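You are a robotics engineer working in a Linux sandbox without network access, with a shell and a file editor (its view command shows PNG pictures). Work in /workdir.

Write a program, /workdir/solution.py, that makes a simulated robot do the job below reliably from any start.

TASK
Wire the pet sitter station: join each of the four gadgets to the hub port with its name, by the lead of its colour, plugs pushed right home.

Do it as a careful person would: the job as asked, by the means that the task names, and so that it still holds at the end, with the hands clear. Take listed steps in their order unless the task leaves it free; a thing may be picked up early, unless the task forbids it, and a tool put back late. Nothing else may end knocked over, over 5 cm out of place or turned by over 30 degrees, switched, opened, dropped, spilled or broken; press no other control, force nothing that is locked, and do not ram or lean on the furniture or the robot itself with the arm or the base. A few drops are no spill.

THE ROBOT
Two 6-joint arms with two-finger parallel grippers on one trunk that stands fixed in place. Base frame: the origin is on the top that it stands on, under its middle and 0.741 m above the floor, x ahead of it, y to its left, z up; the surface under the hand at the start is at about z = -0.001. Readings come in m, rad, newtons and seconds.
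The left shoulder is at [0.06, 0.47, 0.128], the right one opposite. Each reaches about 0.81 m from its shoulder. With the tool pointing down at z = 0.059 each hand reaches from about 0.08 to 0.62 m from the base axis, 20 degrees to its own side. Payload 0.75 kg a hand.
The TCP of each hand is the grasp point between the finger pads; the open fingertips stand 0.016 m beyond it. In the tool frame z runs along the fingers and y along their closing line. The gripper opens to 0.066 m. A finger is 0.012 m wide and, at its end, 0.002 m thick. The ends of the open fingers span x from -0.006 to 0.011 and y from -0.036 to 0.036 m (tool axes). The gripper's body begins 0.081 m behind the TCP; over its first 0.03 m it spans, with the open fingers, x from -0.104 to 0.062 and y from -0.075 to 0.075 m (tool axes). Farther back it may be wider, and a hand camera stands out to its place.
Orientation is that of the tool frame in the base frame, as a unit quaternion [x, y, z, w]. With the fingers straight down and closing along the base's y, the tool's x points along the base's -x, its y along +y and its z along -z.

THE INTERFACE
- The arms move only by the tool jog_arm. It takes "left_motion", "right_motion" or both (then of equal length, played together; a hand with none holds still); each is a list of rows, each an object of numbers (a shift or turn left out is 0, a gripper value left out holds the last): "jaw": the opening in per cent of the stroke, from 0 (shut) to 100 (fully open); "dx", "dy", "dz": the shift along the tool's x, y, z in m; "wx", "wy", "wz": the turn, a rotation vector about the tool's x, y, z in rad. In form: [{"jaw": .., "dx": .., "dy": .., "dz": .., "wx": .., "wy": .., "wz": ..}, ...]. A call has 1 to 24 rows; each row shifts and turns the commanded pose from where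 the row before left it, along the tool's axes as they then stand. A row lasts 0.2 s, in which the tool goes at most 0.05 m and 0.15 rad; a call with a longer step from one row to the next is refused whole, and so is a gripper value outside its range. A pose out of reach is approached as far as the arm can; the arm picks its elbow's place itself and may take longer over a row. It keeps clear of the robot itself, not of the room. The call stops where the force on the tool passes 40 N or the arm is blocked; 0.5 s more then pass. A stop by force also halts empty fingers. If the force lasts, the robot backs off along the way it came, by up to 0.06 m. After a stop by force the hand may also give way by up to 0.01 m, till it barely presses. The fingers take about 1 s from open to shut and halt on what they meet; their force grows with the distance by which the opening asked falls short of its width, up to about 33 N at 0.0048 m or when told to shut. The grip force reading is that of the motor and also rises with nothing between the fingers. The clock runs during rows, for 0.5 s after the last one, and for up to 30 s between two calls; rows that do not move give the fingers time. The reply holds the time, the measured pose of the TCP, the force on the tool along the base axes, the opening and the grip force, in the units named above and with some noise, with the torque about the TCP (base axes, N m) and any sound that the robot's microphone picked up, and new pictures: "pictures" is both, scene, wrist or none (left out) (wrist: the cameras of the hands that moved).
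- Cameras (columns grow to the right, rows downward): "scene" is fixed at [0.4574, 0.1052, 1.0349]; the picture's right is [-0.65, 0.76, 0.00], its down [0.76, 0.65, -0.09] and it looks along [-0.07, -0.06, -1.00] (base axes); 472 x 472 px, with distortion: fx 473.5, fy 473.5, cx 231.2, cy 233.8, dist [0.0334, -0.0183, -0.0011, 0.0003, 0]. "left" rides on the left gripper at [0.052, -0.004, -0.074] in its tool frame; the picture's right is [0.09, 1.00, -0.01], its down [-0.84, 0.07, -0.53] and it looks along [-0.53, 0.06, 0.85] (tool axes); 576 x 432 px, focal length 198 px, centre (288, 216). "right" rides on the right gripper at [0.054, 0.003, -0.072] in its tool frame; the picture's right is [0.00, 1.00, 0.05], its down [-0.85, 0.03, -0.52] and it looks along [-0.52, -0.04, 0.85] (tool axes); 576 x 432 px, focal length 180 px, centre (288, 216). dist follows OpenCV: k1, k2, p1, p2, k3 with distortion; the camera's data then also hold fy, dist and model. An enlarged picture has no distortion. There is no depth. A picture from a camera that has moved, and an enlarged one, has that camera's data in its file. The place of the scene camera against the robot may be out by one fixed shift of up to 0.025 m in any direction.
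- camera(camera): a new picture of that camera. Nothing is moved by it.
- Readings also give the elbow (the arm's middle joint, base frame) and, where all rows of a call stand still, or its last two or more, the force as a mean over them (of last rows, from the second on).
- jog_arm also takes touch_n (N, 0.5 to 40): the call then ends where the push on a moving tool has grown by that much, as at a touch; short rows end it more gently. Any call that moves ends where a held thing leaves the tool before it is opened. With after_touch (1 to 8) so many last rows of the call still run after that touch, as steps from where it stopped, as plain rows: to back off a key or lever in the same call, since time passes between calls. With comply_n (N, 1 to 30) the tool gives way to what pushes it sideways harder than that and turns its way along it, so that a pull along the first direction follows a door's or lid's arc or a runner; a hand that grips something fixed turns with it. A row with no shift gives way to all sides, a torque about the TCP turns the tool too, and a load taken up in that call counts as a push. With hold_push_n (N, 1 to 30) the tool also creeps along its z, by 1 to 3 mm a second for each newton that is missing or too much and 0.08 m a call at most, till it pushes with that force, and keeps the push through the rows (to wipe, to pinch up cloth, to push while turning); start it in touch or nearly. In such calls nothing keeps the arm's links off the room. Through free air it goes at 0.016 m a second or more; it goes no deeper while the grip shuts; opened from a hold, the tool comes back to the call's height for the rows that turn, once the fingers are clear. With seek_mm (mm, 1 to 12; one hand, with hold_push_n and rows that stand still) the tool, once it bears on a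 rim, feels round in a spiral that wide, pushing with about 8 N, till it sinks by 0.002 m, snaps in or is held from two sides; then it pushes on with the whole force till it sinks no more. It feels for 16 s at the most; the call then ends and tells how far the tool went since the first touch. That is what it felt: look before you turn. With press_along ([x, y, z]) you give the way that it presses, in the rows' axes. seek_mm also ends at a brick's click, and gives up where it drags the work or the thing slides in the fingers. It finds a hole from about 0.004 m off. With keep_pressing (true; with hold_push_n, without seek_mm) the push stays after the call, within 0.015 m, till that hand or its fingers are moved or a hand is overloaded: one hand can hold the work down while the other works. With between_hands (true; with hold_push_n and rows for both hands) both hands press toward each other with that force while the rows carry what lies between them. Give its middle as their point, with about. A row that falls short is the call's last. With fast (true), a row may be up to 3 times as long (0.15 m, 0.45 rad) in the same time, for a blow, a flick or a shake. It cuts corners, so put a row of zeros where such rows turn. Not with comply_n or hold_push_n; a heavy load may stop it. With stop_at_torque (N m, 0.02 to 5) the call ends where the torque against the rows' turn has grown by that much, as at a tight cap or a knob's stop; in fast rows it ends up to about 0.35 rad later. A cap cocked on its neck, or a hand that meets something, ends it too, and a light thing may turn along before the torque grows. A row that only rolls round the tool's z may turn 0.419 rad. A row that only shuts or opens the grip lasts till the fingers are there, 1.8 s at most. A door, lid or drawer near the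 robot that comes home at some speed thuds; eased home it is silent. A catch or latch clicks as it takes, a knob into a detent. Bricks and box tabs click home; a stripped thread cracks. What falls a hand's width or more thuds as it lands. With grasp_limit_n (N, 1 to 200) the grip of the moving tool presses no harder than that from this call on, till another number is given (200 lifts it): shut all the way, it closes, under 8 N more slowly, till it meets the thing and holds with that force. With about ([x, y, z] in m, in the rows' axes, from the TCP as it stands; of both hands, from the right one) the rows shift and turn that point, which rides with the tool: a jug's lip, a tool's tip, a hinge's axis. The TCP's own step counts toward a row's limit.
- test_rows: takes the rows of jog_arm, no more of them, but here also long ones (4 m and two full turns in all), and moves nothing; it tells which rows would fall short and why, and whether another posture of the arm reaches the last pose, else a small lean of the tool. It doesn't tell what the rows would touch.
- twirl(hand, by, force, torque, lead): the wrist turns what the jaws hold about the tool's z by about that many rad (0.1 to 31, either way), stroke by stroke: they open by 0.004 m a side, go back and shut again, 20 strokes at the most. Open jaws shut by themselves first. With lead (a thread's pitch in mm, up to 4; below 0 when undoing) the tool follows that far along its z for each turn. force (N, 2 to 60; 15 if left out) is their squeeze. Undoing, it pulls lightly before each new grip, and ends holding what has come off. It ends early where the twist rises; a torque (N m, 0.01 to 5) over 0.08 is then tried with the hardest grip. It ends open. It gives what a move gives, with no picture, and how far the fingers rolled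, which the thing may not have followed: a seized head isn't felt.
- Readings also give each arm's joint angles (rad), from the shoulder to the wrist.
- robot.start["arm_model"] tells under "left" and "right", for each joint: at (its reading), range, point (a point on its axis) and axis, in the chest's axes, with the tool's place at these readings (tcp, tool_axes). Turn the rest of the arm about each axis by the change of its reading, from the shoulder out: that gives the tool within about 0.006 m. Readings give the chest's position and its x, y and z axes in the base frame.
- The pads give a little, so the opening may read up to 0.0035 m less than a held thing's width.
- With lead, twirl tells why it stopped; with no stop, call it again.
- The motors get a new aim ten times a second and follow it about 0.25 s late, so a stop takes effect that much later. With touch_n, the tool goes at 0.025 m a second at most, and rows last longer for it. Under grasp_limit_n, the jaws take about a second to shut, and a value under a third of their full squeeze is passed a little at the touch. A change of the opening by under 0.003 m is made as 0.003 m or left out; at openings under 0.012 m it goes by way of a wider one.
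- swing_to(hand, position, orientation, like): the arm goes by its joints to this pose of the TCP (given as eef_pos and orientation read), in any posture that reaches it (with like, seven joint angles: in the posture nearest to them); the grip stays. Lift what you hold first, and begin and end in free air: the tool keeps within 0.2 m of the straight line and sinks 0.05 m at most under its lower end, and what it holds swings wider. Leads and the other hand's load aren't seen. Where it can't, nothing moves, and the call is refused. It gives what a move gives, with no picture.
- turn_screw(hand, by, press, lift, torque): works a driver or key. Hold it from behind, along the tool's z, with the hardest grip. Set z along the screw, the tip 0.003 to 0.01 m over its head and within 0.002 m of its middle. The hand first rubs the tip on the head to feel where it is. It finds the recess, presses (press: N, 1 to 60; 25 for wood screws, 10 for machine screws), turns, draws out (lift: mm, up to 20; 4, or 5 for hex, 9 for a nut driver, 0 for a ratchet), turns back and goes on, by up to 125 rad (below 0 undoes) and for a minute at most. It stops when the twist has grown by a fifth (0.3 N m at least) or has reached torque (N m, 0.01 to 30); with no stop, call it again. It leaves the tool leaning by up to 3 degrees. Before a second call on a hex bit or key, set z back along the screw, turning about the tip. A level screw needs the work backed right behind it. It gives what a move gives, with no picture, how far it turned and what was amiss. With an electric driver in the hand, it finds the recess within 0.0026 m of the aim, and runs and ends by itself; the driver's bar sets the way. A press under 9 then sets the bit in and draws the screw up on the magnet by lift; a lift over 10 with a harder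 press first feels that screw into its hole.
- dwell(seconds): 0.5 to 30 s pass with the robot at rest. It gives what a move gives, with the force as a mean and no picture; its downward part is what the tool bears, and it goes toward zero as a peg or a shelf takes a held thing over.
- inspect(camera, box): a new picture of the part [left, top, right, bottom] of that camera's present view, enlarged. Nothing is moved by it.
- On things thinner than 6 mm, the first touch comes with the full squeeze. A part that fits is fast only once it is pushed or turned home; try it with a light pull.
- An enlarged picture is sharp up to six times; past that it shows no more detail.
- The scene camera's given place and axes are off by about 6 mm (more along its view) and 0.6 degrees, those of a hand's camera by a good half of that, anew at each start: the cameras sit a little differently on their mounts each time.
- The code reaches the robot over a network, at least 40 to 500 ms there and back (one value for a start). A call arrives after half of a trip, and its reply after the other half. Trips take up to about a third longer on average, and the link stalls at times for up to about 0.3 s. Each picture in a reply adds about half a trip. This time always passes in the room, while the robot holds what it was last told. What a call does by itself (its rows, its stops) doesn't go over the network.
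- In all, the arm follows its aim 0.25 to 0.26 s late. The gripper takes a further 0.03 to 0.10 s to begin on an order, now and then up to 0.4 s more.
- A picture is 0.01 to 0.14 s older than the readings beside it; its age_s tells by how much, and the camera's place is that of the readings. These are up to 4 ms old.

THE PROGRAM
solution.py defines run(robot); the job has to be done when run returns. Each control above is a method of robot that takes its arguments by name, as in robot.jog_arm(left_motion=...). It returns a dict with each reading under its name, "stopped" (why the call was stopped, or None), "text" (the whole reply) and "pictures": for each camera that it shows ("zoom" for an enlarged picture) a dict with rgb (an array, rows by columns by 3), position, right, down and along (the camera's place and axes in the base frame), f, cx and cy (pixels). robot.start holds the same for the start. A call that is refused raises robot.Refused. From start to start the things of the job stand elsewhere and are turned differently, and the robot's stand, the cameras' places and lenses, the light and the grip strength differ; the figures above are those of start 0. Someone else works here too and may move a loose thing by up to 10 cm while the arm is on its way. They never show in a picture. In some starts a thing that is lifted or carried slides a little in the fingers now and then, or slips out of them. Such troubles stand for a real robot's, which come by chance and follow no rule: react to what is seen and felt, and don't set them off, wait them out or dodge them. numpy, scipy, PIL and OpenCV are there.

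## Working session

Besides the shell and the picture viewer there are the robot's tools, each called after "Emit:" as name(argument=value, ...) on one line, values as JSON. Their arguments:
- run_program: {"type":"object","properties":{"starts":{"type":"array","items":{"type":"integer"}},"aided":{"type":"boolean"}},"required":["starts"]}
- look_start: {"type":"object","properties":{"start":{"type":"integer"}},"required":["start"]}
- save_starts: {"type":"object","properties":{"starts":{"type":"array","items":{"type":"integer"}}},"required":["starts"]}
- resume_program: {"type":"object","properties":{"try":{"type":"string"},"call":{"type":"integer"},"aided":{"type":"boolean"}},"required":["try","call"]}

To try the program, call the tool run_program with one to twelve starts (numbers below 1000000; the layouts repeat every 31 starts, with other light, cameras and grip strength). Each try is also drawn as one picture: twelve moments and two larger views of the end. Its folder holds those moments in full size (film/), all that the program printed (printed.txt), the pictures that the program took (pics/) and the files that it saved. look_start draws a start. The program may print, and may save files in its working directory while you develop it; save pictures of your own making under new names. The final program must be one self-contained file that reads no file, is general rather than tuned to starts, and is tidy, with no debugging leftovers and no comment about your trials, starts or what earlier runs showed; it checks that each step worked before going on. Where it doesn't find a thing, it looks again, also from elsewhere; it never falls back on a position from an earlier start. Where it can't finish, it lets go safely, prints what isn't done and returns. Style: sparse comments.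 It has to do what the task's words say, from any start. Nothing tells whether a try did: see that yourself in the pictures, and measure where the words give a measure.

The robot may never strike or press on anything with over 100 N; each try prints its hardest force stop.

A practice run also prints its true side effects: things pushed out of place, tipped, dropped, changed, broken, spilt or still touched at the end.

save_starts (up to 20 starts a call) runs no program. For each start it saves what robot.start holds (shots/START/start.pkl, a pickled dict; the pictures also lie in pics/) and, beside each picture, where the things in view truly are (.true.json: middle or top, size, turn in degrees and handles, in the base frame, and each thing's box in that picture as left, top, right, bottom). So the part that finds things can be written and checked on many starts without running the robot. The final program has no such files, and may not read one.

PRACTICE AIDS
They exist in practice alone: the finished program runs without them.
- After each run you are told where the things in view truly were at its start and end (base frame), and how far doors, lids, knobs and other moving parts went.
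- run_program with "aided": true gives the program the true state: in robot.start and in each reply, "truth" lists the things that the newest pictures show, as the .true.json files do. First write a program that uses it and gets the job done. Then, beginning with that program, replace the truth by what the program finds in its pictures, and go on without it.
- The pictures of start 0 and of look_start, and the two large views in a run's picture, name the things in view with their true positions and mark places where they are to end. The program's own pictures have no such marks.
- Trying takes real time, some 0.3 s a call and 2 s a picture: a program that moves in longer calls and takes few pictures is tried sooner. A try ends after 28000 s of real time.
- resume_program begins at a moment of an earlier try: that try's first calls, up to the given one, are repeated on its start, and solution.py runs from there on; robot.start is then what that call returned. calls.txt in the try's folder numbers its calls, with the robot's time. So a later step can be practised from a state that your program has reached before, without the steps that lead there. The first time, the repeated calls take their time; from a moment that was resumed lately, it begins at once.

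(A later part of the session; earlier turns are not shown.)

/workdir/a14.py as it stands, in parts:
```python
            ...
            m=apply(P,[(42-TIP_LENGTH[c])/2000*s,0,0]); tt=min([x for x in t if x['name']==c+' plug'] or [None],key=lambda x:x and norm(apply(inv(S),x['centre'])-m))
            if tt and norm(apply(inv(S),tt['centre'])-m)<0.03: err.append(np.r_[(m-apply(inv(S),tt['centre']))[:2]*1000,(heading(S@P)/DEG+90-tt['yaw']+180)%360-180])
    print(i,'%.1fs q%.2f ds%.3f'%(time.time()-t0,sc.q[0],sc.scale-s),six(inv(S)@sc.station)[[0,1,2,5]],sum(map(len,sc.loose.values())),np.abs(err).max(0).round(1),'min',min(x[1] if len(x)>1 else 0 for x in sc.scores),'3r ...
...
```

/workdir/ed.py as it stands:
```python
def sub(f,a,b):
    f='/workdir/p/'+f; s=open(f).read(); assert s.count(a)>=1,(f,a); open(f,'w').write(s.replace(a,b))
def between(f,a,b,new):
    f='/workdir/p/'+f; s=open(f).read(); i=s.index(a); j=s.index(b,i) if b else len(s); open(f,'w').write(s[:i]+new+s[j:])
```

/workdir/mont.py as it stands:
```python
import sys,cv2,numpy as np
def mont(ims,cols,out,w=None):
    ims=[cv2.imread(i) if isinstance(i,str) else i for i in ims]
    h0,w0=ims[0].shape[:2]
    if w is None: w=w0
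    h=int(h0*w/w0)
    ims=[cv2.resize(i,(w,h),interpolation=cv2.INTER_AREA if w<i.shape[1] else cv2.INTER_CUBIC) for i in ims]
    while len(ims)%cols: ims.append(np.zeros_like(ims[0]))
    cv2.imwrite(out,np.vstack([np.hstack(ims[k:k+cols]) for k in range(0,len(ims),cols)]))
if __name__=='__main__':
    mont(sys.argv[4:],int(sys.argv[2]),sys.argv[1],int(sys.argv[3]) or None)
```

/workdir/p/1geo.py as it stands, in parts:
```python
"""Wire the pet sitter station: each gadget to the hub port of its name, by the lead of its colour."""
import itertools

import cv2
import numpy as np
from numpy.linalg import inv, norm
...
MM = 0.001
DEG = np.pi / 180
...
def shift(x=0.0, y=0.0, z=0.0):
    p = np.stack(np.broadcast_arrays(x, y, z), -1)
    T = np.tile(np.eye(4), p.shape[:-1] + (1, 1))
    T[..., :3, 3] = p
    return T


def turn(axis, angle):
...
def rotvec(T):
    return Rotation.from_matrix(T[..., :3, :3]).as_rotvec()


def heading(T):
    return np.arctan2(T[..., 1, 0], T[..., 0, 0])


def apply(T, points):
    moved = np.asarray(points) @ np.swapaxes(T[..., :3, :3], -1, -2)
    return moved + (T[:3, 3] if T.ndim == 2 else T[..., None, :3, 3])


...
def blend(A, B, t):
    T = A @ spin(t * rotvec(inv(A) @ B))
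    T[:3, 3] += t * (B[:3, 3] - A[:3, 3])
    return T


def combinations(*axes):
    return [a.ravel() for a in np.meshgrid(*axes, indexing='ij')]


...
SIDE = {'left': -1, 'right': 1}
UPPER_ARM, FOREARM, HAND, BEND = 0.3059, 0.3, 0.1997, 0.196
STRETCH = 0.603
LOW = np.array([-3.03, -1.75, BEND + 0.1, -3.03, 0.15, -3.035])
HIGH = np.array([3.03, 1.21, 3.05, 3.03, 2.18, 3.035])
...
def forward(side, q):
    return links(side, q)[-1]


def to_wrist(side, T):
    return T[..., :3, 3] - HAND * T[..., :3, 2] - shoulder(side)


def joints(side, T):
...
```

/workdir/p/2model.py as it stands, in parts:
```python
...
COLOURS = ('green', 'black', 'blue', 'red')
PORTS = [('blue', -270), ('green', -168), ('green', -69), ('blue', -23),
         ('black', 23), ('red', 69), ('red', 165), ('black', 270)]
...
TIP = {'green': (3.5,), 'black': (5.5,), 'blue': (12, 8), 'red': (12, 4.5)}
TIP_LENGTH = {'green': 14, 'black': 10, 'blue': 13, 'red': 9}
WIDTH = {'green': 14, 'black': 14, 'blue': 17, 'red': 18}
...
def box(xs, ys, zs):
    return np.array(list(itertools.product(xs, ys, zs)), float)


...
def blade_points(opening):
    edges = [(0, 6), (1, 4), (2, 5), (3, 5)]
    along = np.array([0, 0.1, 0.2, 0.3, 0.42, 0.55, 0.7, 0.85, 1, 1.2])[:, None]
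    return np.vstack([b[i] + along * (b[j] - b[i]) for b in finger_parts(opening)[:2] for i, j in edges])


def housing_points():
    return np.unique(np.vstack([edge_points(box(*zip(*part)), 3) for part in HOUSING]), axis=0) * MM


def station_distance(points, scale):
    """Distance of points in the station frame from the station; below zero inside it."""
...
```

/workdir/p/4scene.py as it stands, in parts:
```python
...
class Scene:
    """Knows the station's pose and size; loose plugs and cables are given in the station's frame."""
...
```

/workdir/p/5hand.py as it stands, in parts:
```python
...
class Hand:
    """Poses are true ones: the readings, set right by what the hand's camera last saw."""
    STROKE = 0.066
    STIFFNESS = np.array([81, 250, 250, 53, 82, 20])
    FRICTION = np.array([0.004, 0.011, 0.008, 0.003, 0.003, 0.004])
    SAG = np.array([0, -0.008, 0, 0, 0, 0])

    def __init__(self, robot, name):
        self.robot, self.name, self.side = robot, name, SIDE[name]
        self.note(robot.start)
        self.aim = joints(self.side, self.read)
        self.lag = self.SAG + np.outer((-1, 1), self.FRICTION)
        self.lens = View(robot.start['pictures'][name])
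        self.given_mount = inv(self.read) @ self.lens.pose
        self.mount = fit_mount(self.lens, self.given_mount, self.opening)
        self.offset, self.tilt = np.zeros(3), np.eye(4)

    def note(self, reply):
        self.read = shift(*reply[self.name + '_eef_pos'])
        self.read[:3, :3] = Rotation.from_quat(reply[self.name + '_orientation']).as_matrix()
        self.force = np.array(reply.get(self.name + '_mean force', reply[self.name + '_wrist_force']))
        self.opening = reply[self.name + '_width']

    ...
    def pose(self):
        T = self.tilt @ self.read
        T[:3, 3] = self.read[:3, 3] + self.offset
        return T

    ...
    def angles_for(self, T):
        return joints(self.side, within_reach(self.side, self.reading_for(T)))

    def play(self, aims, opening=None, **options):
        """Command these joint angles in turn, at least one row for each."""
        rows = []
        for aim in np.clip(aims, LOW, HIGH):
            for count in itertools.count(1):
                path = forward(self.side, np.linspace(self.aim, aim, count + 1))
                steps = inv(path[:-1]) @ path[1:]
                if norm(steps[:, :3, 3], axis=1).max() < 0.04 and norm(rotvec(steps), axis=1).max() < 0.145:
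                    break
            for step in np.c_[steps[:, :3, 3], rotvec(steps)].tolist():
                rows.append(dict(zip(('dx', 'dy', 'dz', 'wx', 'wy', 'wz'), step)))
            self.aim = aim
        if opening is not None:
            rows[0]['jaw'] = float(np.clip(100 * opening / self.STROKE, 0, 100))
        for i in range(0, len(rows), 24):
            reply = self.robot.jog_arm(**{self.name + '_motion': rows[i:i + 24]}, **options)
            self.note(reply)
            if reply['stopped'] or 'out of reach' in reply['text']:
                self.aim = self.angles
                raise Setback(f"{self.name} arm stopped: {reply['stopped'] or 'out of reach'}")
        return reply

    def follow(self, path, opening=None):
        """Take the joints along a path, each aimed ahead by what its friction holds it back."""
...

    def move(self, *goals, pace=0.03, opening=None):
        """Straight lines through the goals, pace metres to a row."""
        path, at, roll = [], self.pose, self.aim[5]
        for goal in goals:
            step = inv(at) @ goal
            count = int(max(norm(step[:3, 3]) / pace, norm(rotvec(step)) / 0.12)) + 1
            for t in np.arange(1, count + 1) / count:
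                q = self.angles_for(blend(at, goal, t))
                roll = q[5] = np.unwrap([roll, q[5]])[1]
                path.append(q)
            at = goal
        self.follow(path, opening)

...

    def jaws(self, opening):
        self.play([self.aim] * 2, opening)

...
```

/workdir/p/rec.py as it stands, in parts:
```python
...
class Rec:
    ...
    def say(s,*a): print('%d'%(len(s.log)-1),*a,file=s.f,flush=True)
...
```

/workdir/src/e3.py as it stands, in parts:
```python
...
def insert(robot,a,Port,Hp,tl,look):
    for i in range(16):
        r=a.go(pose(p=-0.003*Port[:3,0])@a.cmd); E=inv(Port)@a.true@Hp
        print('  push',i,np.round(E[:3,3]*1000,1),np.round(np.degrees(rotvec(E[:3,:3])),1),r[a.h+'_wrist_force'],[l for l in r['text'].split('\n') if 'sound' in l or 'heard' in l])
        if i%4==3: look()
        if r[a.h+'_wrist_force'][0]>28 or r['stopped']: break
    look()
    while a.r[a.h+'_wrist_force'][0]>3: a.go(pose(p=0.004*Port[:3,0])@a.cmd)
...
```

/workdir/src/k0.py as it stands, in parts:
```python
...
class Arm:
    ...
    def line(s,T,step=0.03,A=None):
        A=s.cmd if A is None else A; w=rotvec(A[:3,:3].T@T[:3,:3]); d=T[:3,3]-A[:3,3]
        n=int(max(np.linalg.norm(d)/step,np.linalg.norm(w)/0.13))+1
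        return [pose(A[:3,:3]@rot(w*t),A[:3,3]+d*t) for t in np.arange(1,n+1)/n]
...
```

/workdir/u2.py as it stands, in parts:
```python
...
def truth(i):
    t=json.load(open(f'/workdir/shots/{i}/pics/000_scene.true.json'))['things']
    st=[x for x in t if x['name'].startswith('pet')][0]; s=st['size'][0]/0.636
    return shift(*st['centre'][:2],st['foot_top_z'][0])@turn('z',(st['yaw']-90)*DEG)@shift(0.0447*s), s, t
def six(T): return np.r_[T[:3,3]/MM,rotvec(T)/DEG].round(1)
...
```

View /workdir/v/m.png

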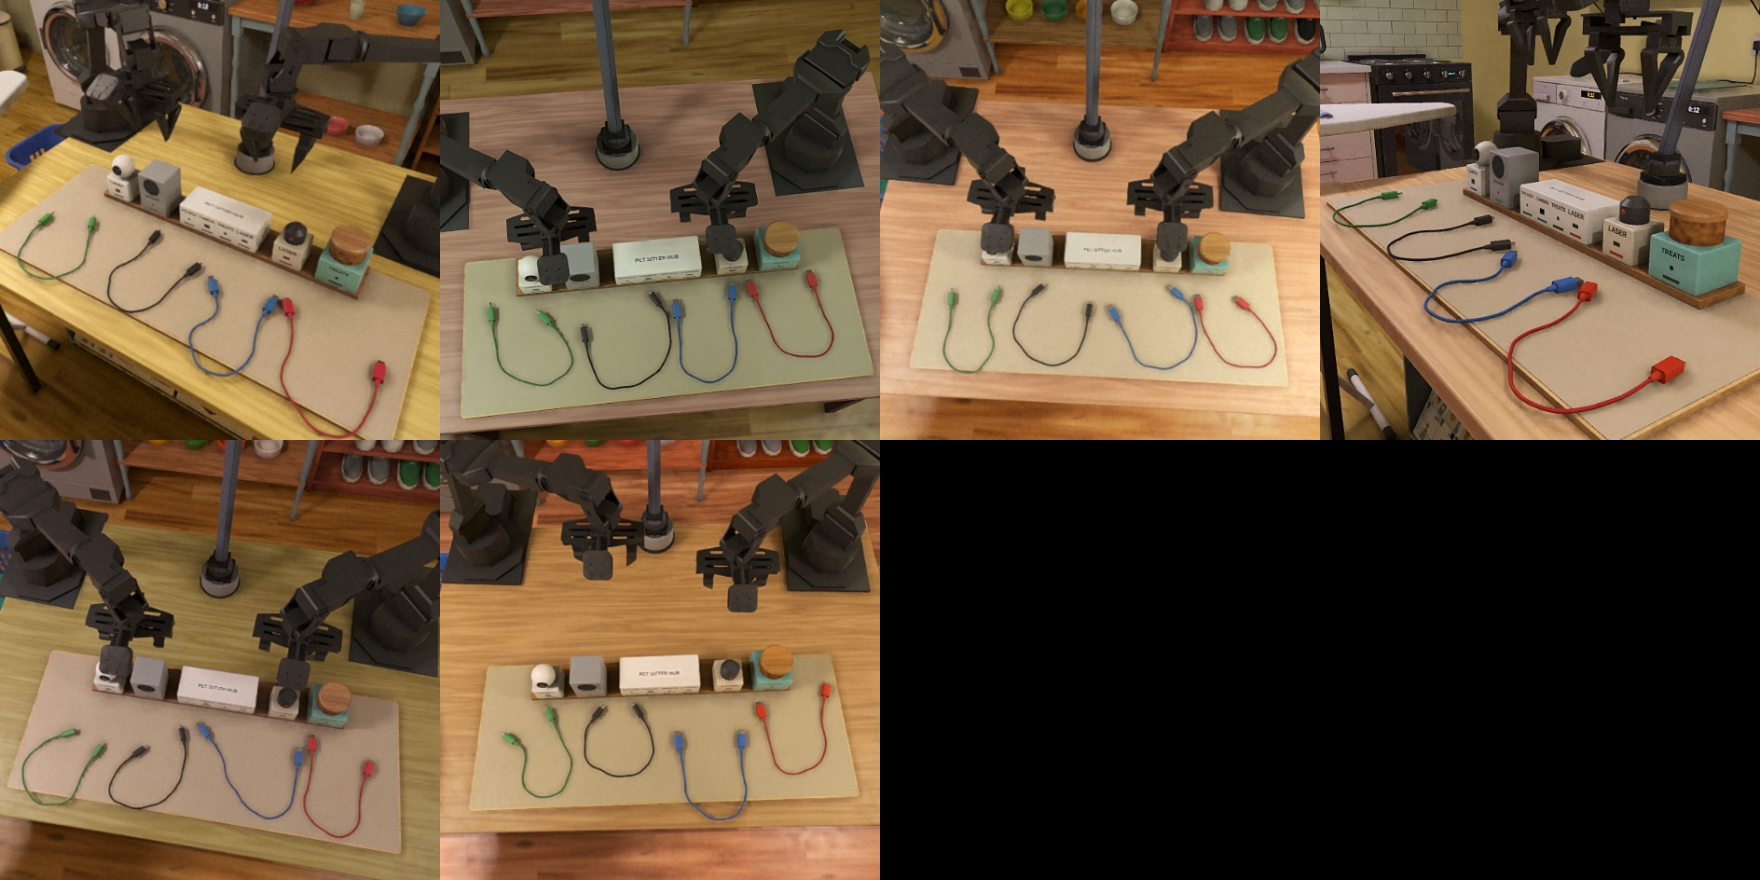

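```bash
cd /workdir && cat > e.py <<'E'
from ed import *
sub('1geo.py',"import itertools\n","import itertools\nfrom collections import Counter, namedtuple\nfrom contextlib import suppress\n")
sub('1geo.py',"STRETCH = 0.603","STRETCH = 0.601")
sub('1geo.py',"def heading(T):","def yaw_of(T):")
sub('5hand.py',"    SAG = np.array([0, -0.008, 0, 0, 0, 0])\n","    SAG = np.array([0, -0.008, 0, 0, 0, 0])\n    PARK = np.array([-0.3, -0.4, 1.7, 0, 1.8, -2.2])\n")
sub('5hand.py',"        self.offset, self.tilt = np.zeros(3), np.eye(4)\n","        self.offset, self.tilt = np.zeros(3), np.eye(4)\n        self.partner = None\n")
sub('5hand.py',"""            self.note(reply)
            if reply['stopped'] or 'out of reach' in reply['text']:
                self.aim = self.angles
""","""            self.note(reply)
            self.partner.note(reply)
            if reply['stopped'] or 'out of reach' in reply['text']:
                self.aim, self.partner.aim = self.angles, self.partner.angles
""")
between('5hand.py',"    def move(self","    def jaws",'''    def line(self, start, goal, pace):
        step = inv(start) @ goal
        count = int(max(norm(step[:3, 3]) / pace, norm(rotvec(step)) / 0.12)) + 1
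        path = np.array([self.angles_for(blend(start, goal, t)) for t in np.arange(1, count + 1) / count])
        path[::-1, 5] = np.unwrap(path[::-1, 5])
        return path

    def onward(self, goal, pace):
        """A straight line from here that does not roll the wrist the long way round."""
        path = self.line(self.pose, goal, pace)
        path[:, 5] = np.unwrap(np.r_[self.aim[5], path[:, 5]])[1:]
        return path

    def move(self, goal, pace=0.015, opening=None):
        self.follow(self.onward(goal, pace), opening)

    def travel(self, goal, height, opening=None):
        """Up to that height, across, and straight down to the goal."""
        def raised(T):
            return shift(z=max(height - T[2, 3], 0)) @ T
        up, down = self.onward(raised(self.pose), 0.02), self.line(raised(goal), goal, 0.018)
        across = np.linspace(up[-1], down[0], int(abs((down[0] - up[-1]) * (22, 15, 15, 8, 8, 8)).max()) + 2)
        self.follow(np.vstack([up, across, down]), opening)

    def park(self):
        if not np.array_equal(self.aim, self.PARK):
            self.follow(np.vstack([self.onward(shift(z=max(0.18 - self.pose[2, 3], 0)) @ self.pose, 0.025), self.PARK]))
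            T = forward(self.side, self.PARK)
            # Rows are relative; one absolute move keeps the reckoned aim equal to the robot's own.
            with suppress(self.robot.Refused):
                self.note(self.robot.swing_to(hand=self.name, position=T[:3, 3].tolist(),
                                              orientation=Rotation.from_matrix(T[:3, :3]).as_quat().tolist(),
                                              like=np.insert(self.PARK, 2, 0).tolist()))
                self.aim = self.PARK

    def run_up(self, goal, offset, tolerance):
        """Reach the goal from an offset with every joint sliding, which repeats closely enough to be trimmed."""
        q, back = self.onward(goal, 1)[-1], self.onward(shift(*offset) @ goal, 1)[-1]
        way = (q > back).astype(int)
        sign = 2 * way - 1
        stroke = sign * np.maximum(abs(q - back), 0.005)
        for _ in range(4):
            aim = q + self.lag[way, range(6)]
            self.play([aim - stroke - 2.4 * sign * self.FRICTION] * 2 + [aim - t * stroke for t in (1, .6, .3, .1, 0, 0, 0)])
            self.lag[way, range(6)] = np.clip(self.aim - self.angles, -0.04, 0.04)
            say('#runup', six(self.pose)[:3] - six(goal)[:3], ((self.aim - self.angles) * 1000).round(), way)  #DBG
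            if norm(np.cross(self.pose[:3, 3] - goal[:3, 3], offset)) < tolerance * norm(offset):
                break

    def carry_on(self, offset, rows):
        """Shift the tool without turning any joint back into its play."""
        q = self.onward(shift(*offset) @ self.pose, 1)[-1]
        aim = self.aim + q - self.angles
        return self.play(list(np.linspace(self.aim, aim, rows + 1)[1:]) + [aim] * 2)

    def relax(self):
        self.play(np.linspace(self.aim, self.angles + self.SAG, 5))

''')
E
python3 e.py; sed -i 's/heading(/yaw_of(/g' a14.py
cat > p/6plan.py <<'E'


# ---------------------------------------------------------------- what to do next, with which hand and grip

# A plug goes to its port, or first to a spot from where a hand can take it there. Poses are in the station frame.
Step = namedtuple('Step', 'port colour plug hand grip take leave spot')


def grip(pitch, reverse):
    """The tool in the plug's frame. Pitch leans it toward the tip; unless reversed, its camera looks at the tip."""
    pinch = shift(np.interp(pitch, (0, 0.3), (0.022, 0.026)), 0, -0.003)
    return pinch @ turn('y', -pitch) @ turn('x', np.pi) @ turn('z', np.pi * reverse) @ shift(-0.0036, 0, -0.0156)


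def ramp(value, free, limit):
    """A cost that grows from 0 at free to 1 at the limit, and on from there."""
    return np.maximum((value - free) / (limit - free), 0) ** 2


class Planner:
    PITCH, REVERSE = combinations(np.arange(-32, 37, 4) * DEG, (False, True))
    GRIPS = grip(PITCH, REVERSE)
    ROLLS = np.array([0, -10, 10, -20, 20]) * DEG
    RELAY = 3.0

    def __init__(self, scene, hands):
        self.scene, self.hands = scene, hands
        self.filled = set()
        self.setbacks = []

    def crowding(self, tools, opening):
        """Cost of how near the hand comes to the station, the board and the plugs that are in."""
        def gap(points):
            points = apply(tools, points).astype(np.float32)
            nearest = station_distance(points, self.scene.scale)
            for index in self.filled:
                beyond = abs(points - self.scene.port(index)[:3, 3] * (0, 1, 0)) - (0.045, 0.008, 0.046)
                nearest = np.minimum(nearest, beyond.max(-1))
            return nearest.min(-1), points[..., 2].min(-1)
        return 3 * ramp(gap(blade_points(opening))[0], 0.008, 0) + 3 * ramp(np.minimum(*gap(housing_points())), 0.02, 0.003)

    def effort(self, hand, tools, opening, rolls=(-np.pi, np.pi)):
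        readings = hand.reading_for(self.scene.station @ tools)
        q = joints(hand.side, readings)
        stretch = norm(to_wrist(hand.side, readings), axis=-1)
        margin = (np.minimum(q - LOW, HIGH - q) * (1, 4, 4, 1, 1, 0.6)).min(-1)
        cost = 1.5 * ramp(stretch, 0.575, STRETCH) + 2 * ramp(margin, 0.2, 0.04)
        able = (stretch < STRETCH + 0.004) & (margin > 0.04) & (q[..., 5] > rolls[0]) & (q[..., 5] < rolls[1])
        cost[~able] = np.inf
        if opening is not None and able.any():
            cost[able] += np.concatenate([self.crowding(part, opening)
                                          for part in np.array_split(tools[able], able.sum() // 500 + 1)])
        return cost

    def on_board(self, hand, plugs):
        """For plugs lying there, the cost of each grip and the sideways lean that goes with it."""
        tools = plugs[:, None, None] @ turn('x', self.ROLLS)[:, None] @ self.GRIPS
        cost = self.effort(hand, tools, 0.034, (np.where(self.REVERSE, -2, -np.pi), np.where(self.REVERSE, np.pi, 0.2)))
        cost += ramp(abs(self.ROLLS), 0, 15 * DEG)[:, None] + ramp(abs(self.PITCH + 4 * DEG), 0, 35 * DEG)
        return cost.min(1), self.ROLLS[cost.argmin(1)]

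    def at_port(self, hand, index):
        """The same for pushing a plug into this port. Only a round tip allows much of a lean."""
        colour = PORTS[index][0]
        rolls = np.linspace(-1, 1, 13) * (30 if len(TIP[colour]) == 1 else 4) * DEG
        home = self.scene.port(index) @ turn('x', rolls)[:, None] @ self.GRIPS
        cost = self.effort(hand, shift((TIP_LENGTH[colour] + 3) * MM) @ home, None, (-np.pi, 0.2))
        cost += self.effort(hand, home, 0.022) + ramp(abs(rolls), 0, rolls[-1])[:, None]
        cost[:, self.REVERSE] = np.inf
        return cost.min(0), rolls[cost.argmin(0)]

    def litter(self, colour):
        """Points of the other leads."""
        return np.vstack([points for other, points in self.scene.cables.items() if other != colour])

    def spots(self, plug, index):
        """Places to lay a plug down on its way to the port, and the cost of each."""
        colour, port = PORTS[index][0], self.scene.port(index)
        low, high = sorted((plug[1, 3], port[1, 3]))
        x, y, yaw = combinations(np.arange(0.03, 0.14, 0.02), np.arange(max(low - 0.1, -0.38), min(high + 0.1, 0.38), 0.02),
                                 np.arange(-40, 41, 20) * DEG)
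        spots = shift(x, y, 0.007) @ turn('z', yaw)
        cost = 3 * (np.hypot(x - plug[0, 3], y - plug[1, 3]) + 1.2 * np.hypot(x - 0.07, y - port[1, 3])) + 0.5 * yaw ** 2
        cost += ramp(x, 0.06, 0.03) + 1.5 * np.minimum(ramp(abs(y - port[1, 3]), 0.035, 0.015), 1) * (index in self.filled)
        if len(self.litter(colour)):
            room = cKDTree(self.litter(colour)).query(apply(spots, box((-0.005, 0.012, 0.028), (0,), (0,)))[..., :2])[0]
            cost += 3 * ramp(room.min(1), 0.03, 0.008)
        for other in self.filled:
            if PORTS[other][0] == colour:
                cost += 3 * ramp(np.hypot(x, y - self.scene.port(other)[1, 3]), 0.27, 0.33)
        return spots, cost

    def route(self, plug, index):
        """The first step of the cheapest way to bring this plug into that port, and that way's cost."""
        colour = PORTS[index][0]
        takes = {hand: [part[0] for part in self.on_board(hand, plug[None])] for hand in self.hands}
        ports = {hand: self.at_port(hand, index) for hand in self.hands}
        for failed in self.setbacks:
            if failed.port == index:
                takes[failed.hand][0] += 1.0 * (norm(rotvec(inv(failed.grip) @ self.GRIPS), axis=1) < 5 * DEG)
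        options = []
        for hand in self.hands:
            g = (takes[hand][0] + ports[hand][0]).argmin()
            options.append((takes[hand][0][g] + ports[hand][0][g],
                            Step(index, colour, plug, hand, self.GRIPS[g], takes[hand][1][g], ports[hand][1][g], None)))
        floor = min(takes[hand][0].min() for hand in self.hands) + min(ports[hand][0].min() for hand in self.hands)
        if min(cost for cost, _ in options) > floor + self.RELAY:
            spots, spot_cost = self.spots(plug, index)
            tables = {hand: self.on_board(hand, spots) for hand in self.hands}
            rest = np.full(len(spots), np.inf)
            for _ in range(2):
                onward = {hand: np.minimum(ports[hand][0], (tables[hand][0] + rest[:, None]).min(0)) for hand in self.hands}
                rest = self.RELAY + spot_cost + np.min([(tables[hand][0] + onward[hand]).min(1) for hand in self.hands], 0)
            for hand in self.hands:
                total = takes[hand][0] + tables[hand][0] + rest[:, None]
                s, g = np.unravel_index(total.argmin(), total.shape)
                options.append((total[s, g], Step(index, colour, plug, hand, self.GRIPS[g], takes[hand][1][g],
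                                                  tables[hand][1][s, g], spots[s])))
        return min(options, key=lambda option: option[0])

    def way_in(self, plug, colour, grasp=None):
        """Where along the plug, and how wide open, the fingers come down clear of other leads: cost, shift, opening."""
        half = WIDTH[colour] * MM * self.scene.scale / 2
        own, foreign = [apply(inv(plug), np.c_[points, np.zeros(len(points))])
                        for points in (self.scene.cables[colour], self.litter(colour))]
        options = []
        for along in np.array([0, -10, -20, -32, 16, 26, 38]) * MM:
            body = half if along <= 0 else 0.004
            x, y, _ = np.vstack([foreign, own[abs(own[:, 1]) > body + 0.005]]).T
            crowding = 0 if grasp is None else self.crowding(plug @ shift(along) @ grasp, 0.03)
            for gap in (0.009, 0.006, 0.004):
                count = np.sum((abs(x - 0.023 - along) < 0.008) & (abs(y) < body + gap + 0.005))
                options.append((0.2 * min(count, 20) + 30 * abs(along) + 100 * (0.009 - gap) + crowding, along, 2 * (body + gap)))
        return min(options)

    def hindrance(self, plug, index):
        """How badly this lead, once in that port, would lie over plugs that are still to be picked up."""
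        colour, port = PORTS[index][0], self.scene.port(index)
        ends = [other for other in self.scene.loose[colour] if other is not plug]
        ends += [self.scene.port(other) for other in self.filled if PORTS[other][0] == colour]
        lane = apply(port, np.linspace((0, 0, 0), (0.09, 0, 0), 15))[:, :2]
        span = np.linspace(apply(port, (0.12, 0, 0)), apply(ends[0] if ends else port, (0.12, 0, 0)), 60)[:, :2]
        cost = 0
        for other_colour, others in self.scene.loose.items():
            for other in others:
                if other is not plug:
                    pinch = apply(other, (0.02, 0, 0))[:2]
                    cost += 5 * min(ramp(norm(lane - pinch, axis=1).min(), 0.045, 0.02), 1)
                    cost += (other_colour != colour) * min(ramp(norm(span - pinch, axis=1).min(), 0.04, 0.01), 1)
        return cost

    def next_step(self):
        candidates, failures = [], Counter(step.port for step in self.setbacks)
        for colour in COLOURS:
            ports = [index for index, port in enumerate(PORTS) if port[0] == colour and index not in self.filled]
            plugs = sorted(self.scene.loose[colour], key=lambda plug: plug[1, 3])
            cost = 4 * (len(plugs) < len(ports)) - 1.5 * (len(ports) == 1)
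            if len(plugs) == 1:
                ports.sort(key=lambda index: abs(self.scene.port(index)[1, 3] - plugs[0][1, 3]))
            candidates += [(cost + self.hindrance(plug, index) + self.way_in(plug, colour)[0] + 2 * failures[index], plug, index)
                           for plug, index in zip(plugs, ports)]
        say('#order', [(i, round(float(c), 1)) for c, _, i in candidates])  #DBG
        best, step = np.inf, None
        for cost, plug, index in sorted(candidates, key=lambda candidate: candidate[0]):
            if cost < best:
                effort, first = self.route(plug, index)
                say('#route', index, round(effort, 1))  #DBG
                if effort < 45 and cost + max(effort - 12, 0) < best:
                    best, step = cost + max(effort - 12, 0), first
        return step

    def hold(self, hand, pusher, index):
        """Where this hand's shut fingers press the station down while its partner, at pusher, pushes a plug in."""
        tops = [(-36, -168, 116), (-42, 270, 118)] + [(-40, y, 70) for y in range(-70, 71, 20)]
        k, lean, bearing, roll = combinations(range(len(tops)), np.arange(15, 56, 10) * DEG,
                                              hand.side * np.array([30, 60, 90]) * DEG, np.arange(12) * 30 * DEG)
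        points = np.array(tops)[k] * MM * self.scene.scale
        tools = shift(*points.T) @ turn('z', bearing) @ turn('y', np.pi - lean) @ turn('z', roll) @ shift(-0.0036, 0, -0.0156)
        cost = self.effort(hand, shift(z=0.009) @ tools, 0) + 3 * ramp(norm(
            to_wrist(hand.side, self.scene.station @ tools), axis=1), 0.54, STRETCH)
        shape = np.vstack([blade_points(0.03), housing_points()])
        ways = np.array([(0, hand.side * np.cos(a), np.sin(a)) for a in np.arange(-20, 51, 10) * DEG]).T
        swept = apply(np.stack([pusher, shift(z=0.06) @ pusher]), shape).reshape(-1, 3)
        apart = ((swept @ ways).min(0) - (apply(tools, shape) @ ways).max(1)).max(1)
        cost += 4 * ramp(apart, 0.05, 0.015) + 8 * abs(points[:, 1] - self.scene.port(index)[1, 3]) + ramp(lean, 0, 45 * DEG)
        b = cost.argmin()  #DBG
        say('#hold', tops[k[b]], np.round(np.array([lean[b], bearing[b], roll[b]]) / DEG), 'apart %.3f cost %.1f' % (apart[b], cost[b]))  #DBG
        return tools[cost.argmin()]
E
cat > a17.py <<'E'
from u2 import *
import u2
u2.say=lambda *a:None
class H:
    def __init__(s,n): s.name=n; s.side=SIDE[n]
    def reading_for(s,T):
        R=turn('y',2*DEG)@T; R[...,:3,3]=T[...,:3,3]; return R
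def desc(st):
    g=np.argmin(abs(Planner.GRIPS-st.grip).sum((1,2)))
    return '%s%s%d/%d/%d'%(st.hand.name[0].upper(),'r' if Planner.REVERSE[g] else '',round(Planner.PITCH[g]/DEG),round(st.take/DEG),round(st.leave/DEG))+('' if st.spot is None else '>(%d,%d,%d)'%tuple(six(st.spot)[[0,1,5]]))
for i in map(int,sys.argv[1:]) if sys.argv[1:] else range(31):
    S,s,t=truth(i); sc=Scene.__new__(Scene); sc.station=S; sc.scale=s; sc.cables={c:np.zeros((0,2)) for c in COLOURS}; hs=[H('left'),H('right')]; pl=Planner(sc,hs); out=[]; t0=time.time()
    for c in COLOURS:
        P=sorted([inv(S)@shift(*x['centre'][:2],S[2,3]+0.007*s)@turn('z',(x['yaw']-90)*DEG)@shift(-(42-TIP_LENGTH[c])/2000*s) for x in t if x['name']==c+' plug'],key=lambda p:p[1,3])
        if len(P)<2: continue
        for p,k in zip(P,[k for k in range(8) if PORTS[k][0]==c]):
            cost,st=pl.route(p,k); d='%s%d[%.0f] '%(c[:3],k,cost)+desc(st); n=0
            while st.spot is not None and n<3: st=pl.route(st.spot,k)[1]; d+=desc(st); n+=1
            if cost>4: out.append(d)
    print(i,'%.0fs'%(time.time()-t0),' | '.join(out),flush=True)
E
python3 a17.py
```

```text
0 5s gre2[4] Rr-16/0/0>(110,-242,0)R-4/0/5 | blu0[5] Lr4/0/0>(50,-26,-40)R-8/10/0
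1 0s 
2 7s bla4[6] Rr12/0/0>(90,-155,-40)R-4/0/25 | blu0[9] L12/0/-10>(30,-10,-20)R-4/10/0 | blu3[7] L12/0/-3
3 4s bla4[5] R-8/-10/30 | blu0[6] Lr8/0/0>(50,-36,-40)R-12/10/0
4 3s blu0[4] L0/0/0>(50,-33,-20)R-8/0/0
5 4s blu0[6] Lr4/0/-10>(50,-35,-40)R-12/10/0
6 5s bla4[4] Lr16/0/0>(90,-9,0)L-4/0/0 | blu0[6] Lr4/0/-10>(50,-97,-20)R-12/10/0
7 5s blu0[5] L4/0/0>(50,-56,0)R-4/10/0
8 9s gre1[8] Rr0/0/0>(50,-360,-40)R-12/0/30 | gre2[17] Rr12/10/20>(30,-59,0)L-4/-20/-25 | bla4[31] Rr12/10/20>(30,-60,0)L-4/-20/0 | bla7[4] L-4/-20/0 | blu0[19] Lr0/0/-20>(90,-66,40)Rr36/0/10>(50,-366,-20)R-4/0/0 | blu3[4] L-4/0/-4
9 5s gre1[5] R-12/10/30 | gre2[16] Rr32/0/20>(90,-88,20)L-4/-20/-15 | bla4[11] Lr24/-20/0>(110,69,0)L-4/0/0 | blu0[20] Lr-4/0/-20>(90,-109,40)Rr36/20/10>(50,-369,-20)R-4/0/0
10 3s blu0[5] L0/0/0>(50,-44,-20)R-12/10/0
11 8s gre2[6] R-12/0/30 | bla4[7] Lr36/0/0>(130,97,20)L-4/0/0 | blu0[10] L8/0/-10>(50,-58,-20)R-8/20/0
12 8s gre2[6] R-4/0/15 | bla4[7] L4/-20/0 | blu0[8] L8/0/0>(70,-57,-20)R-4/20/0
13 0s 
14 3s blu0[5] Lr4/0/0>(50,-53,-20)R-8/0/0
15 8s gre2[8] Rr-4/0/0>(70,-280,-20)R-16/0/30 | bla4[12] R0/0/30 | bla7[12] Rr32/0/10>(90,-20,40)L-8/-20/5 | blu0[11] L8/0/-10>(30,-10,-20)R-4/20/0 | blu3[7] L8/10/-4
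16 0s 
17 9s gre2[11] R-8/0/30 | bla4[16] Rr8/10/20>(30,-63,0)L0/-20/0 | bla7[7] L4/-20/0>(110,235,20)L-8/0/10 | blu0[18] Lr12/-10/-20>(90,-51,40)Rr36/10/0>(110,-371,-20)R-8/0/0 | blu3[8] L4/10/-3
18 10s gre2[7] Rr-16/20/0>(70,-199,-20)R-8/0/10 | bla7[6] Lr24/0/0>(110,194,20)L-8/0/10 | blu0[4] R0/20/0 | blu3[5] L0/0/-3
19 10s gre1[7] Rr0/0/0>(50,-320,-40)R-16/0/25 | gre2[16] Rr-8/20/0>(50,-370,-20)R8/0/10 | bla4[26] R-16/10/20>(90,-160,-40)R16/10/25 | bla7[34] L12/-20/0>(110,258,40)L-8/0/5 | blu0[27] Lr24/-10/-20>(90,-23,0)Rr32/20/0>(70,-363,-20)R-4/0/0 | blu3[16] Lr8/0/0>(130,257,40)L20/0/-4
20 8s gre2[5] Rr-4/0/0>(70,-225,-20)R-20/0/30 | blu0[6] L8/0/-10>(70,-88,-20)R-4/10/0
21 7s gre2[10] R-12/0/30 | bla4[15] Rr4/10/20>(30,-54,0)L0/-20/-5 | bla7[4] L-4/-20/0 | blu0[16] L12/0/-10>(30,-48,-20)Rr-8/20/0>(70,-268,-20)R-12/0/0 | blu3[5] L8/10/-3
22 7s blu0[5] Lr4/0/0>(50,-59,-20)R-12/10/0
23 5s bla7[11] Lr36/0/0>(110,257,40)L-8/-10/10 | blu0[10] R12/20/0>(130,-299,-20)R-8/0/0 | blu3[20] Lr8/-10/-20>(30,-22,20)R12/10/1 | red5[4] L4/-10/-2 | red6[4] Lr-8/0/0>(70,358,40)L-4/0/0
24 8s bla7[8] R-8/0/10>(30,-20,0)L-4/-10/5 | blu0[6] L8/-10/-10>(50,-14,-20)R-4/10/0 | red5[4] Lr-20/0/0>(70,165,20)L-4/0/0
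25 3s 
26 8s bla7[5] Lr20/0/0>(90,203,0)L-8/0/0 | blu0[4] Rr16/0/0>(90,-234,0)R-8/0/0
27 8s gre1[6] R-8/10/10 | gre2[11] Rr16/0/0>(110,-332,-20)R12/10/0 | bla4[19] R4/-10/30 | bla7[15] Rr36/0/10>(90,-22,40)L-8/-20/0 | blu0[21] Lr20/-10/-10>(50,-13,-40)R0/20/0 | blu3[16] Lr-4/0/0>(130,178,40)L20/0/-4
28 5s 
29 7s bla4[5] R-8/0/30 | bla7[20] Rr0/10/20>(90,-9,-40)Lr36/-10/10>(110,270,40)L-8/-10/10 | blu0[8] Rr24/20/0>(110,-267,0)R-8/0/0 | blu3[23] L-4/0/-20>(30,17,20)R12/20/3 | red5[7] Lr4/0/0>(90,248,40)L4/0/-2
30 9s bla7[5] Lr8/0/0>(90,139,0)L-8/0/10
```

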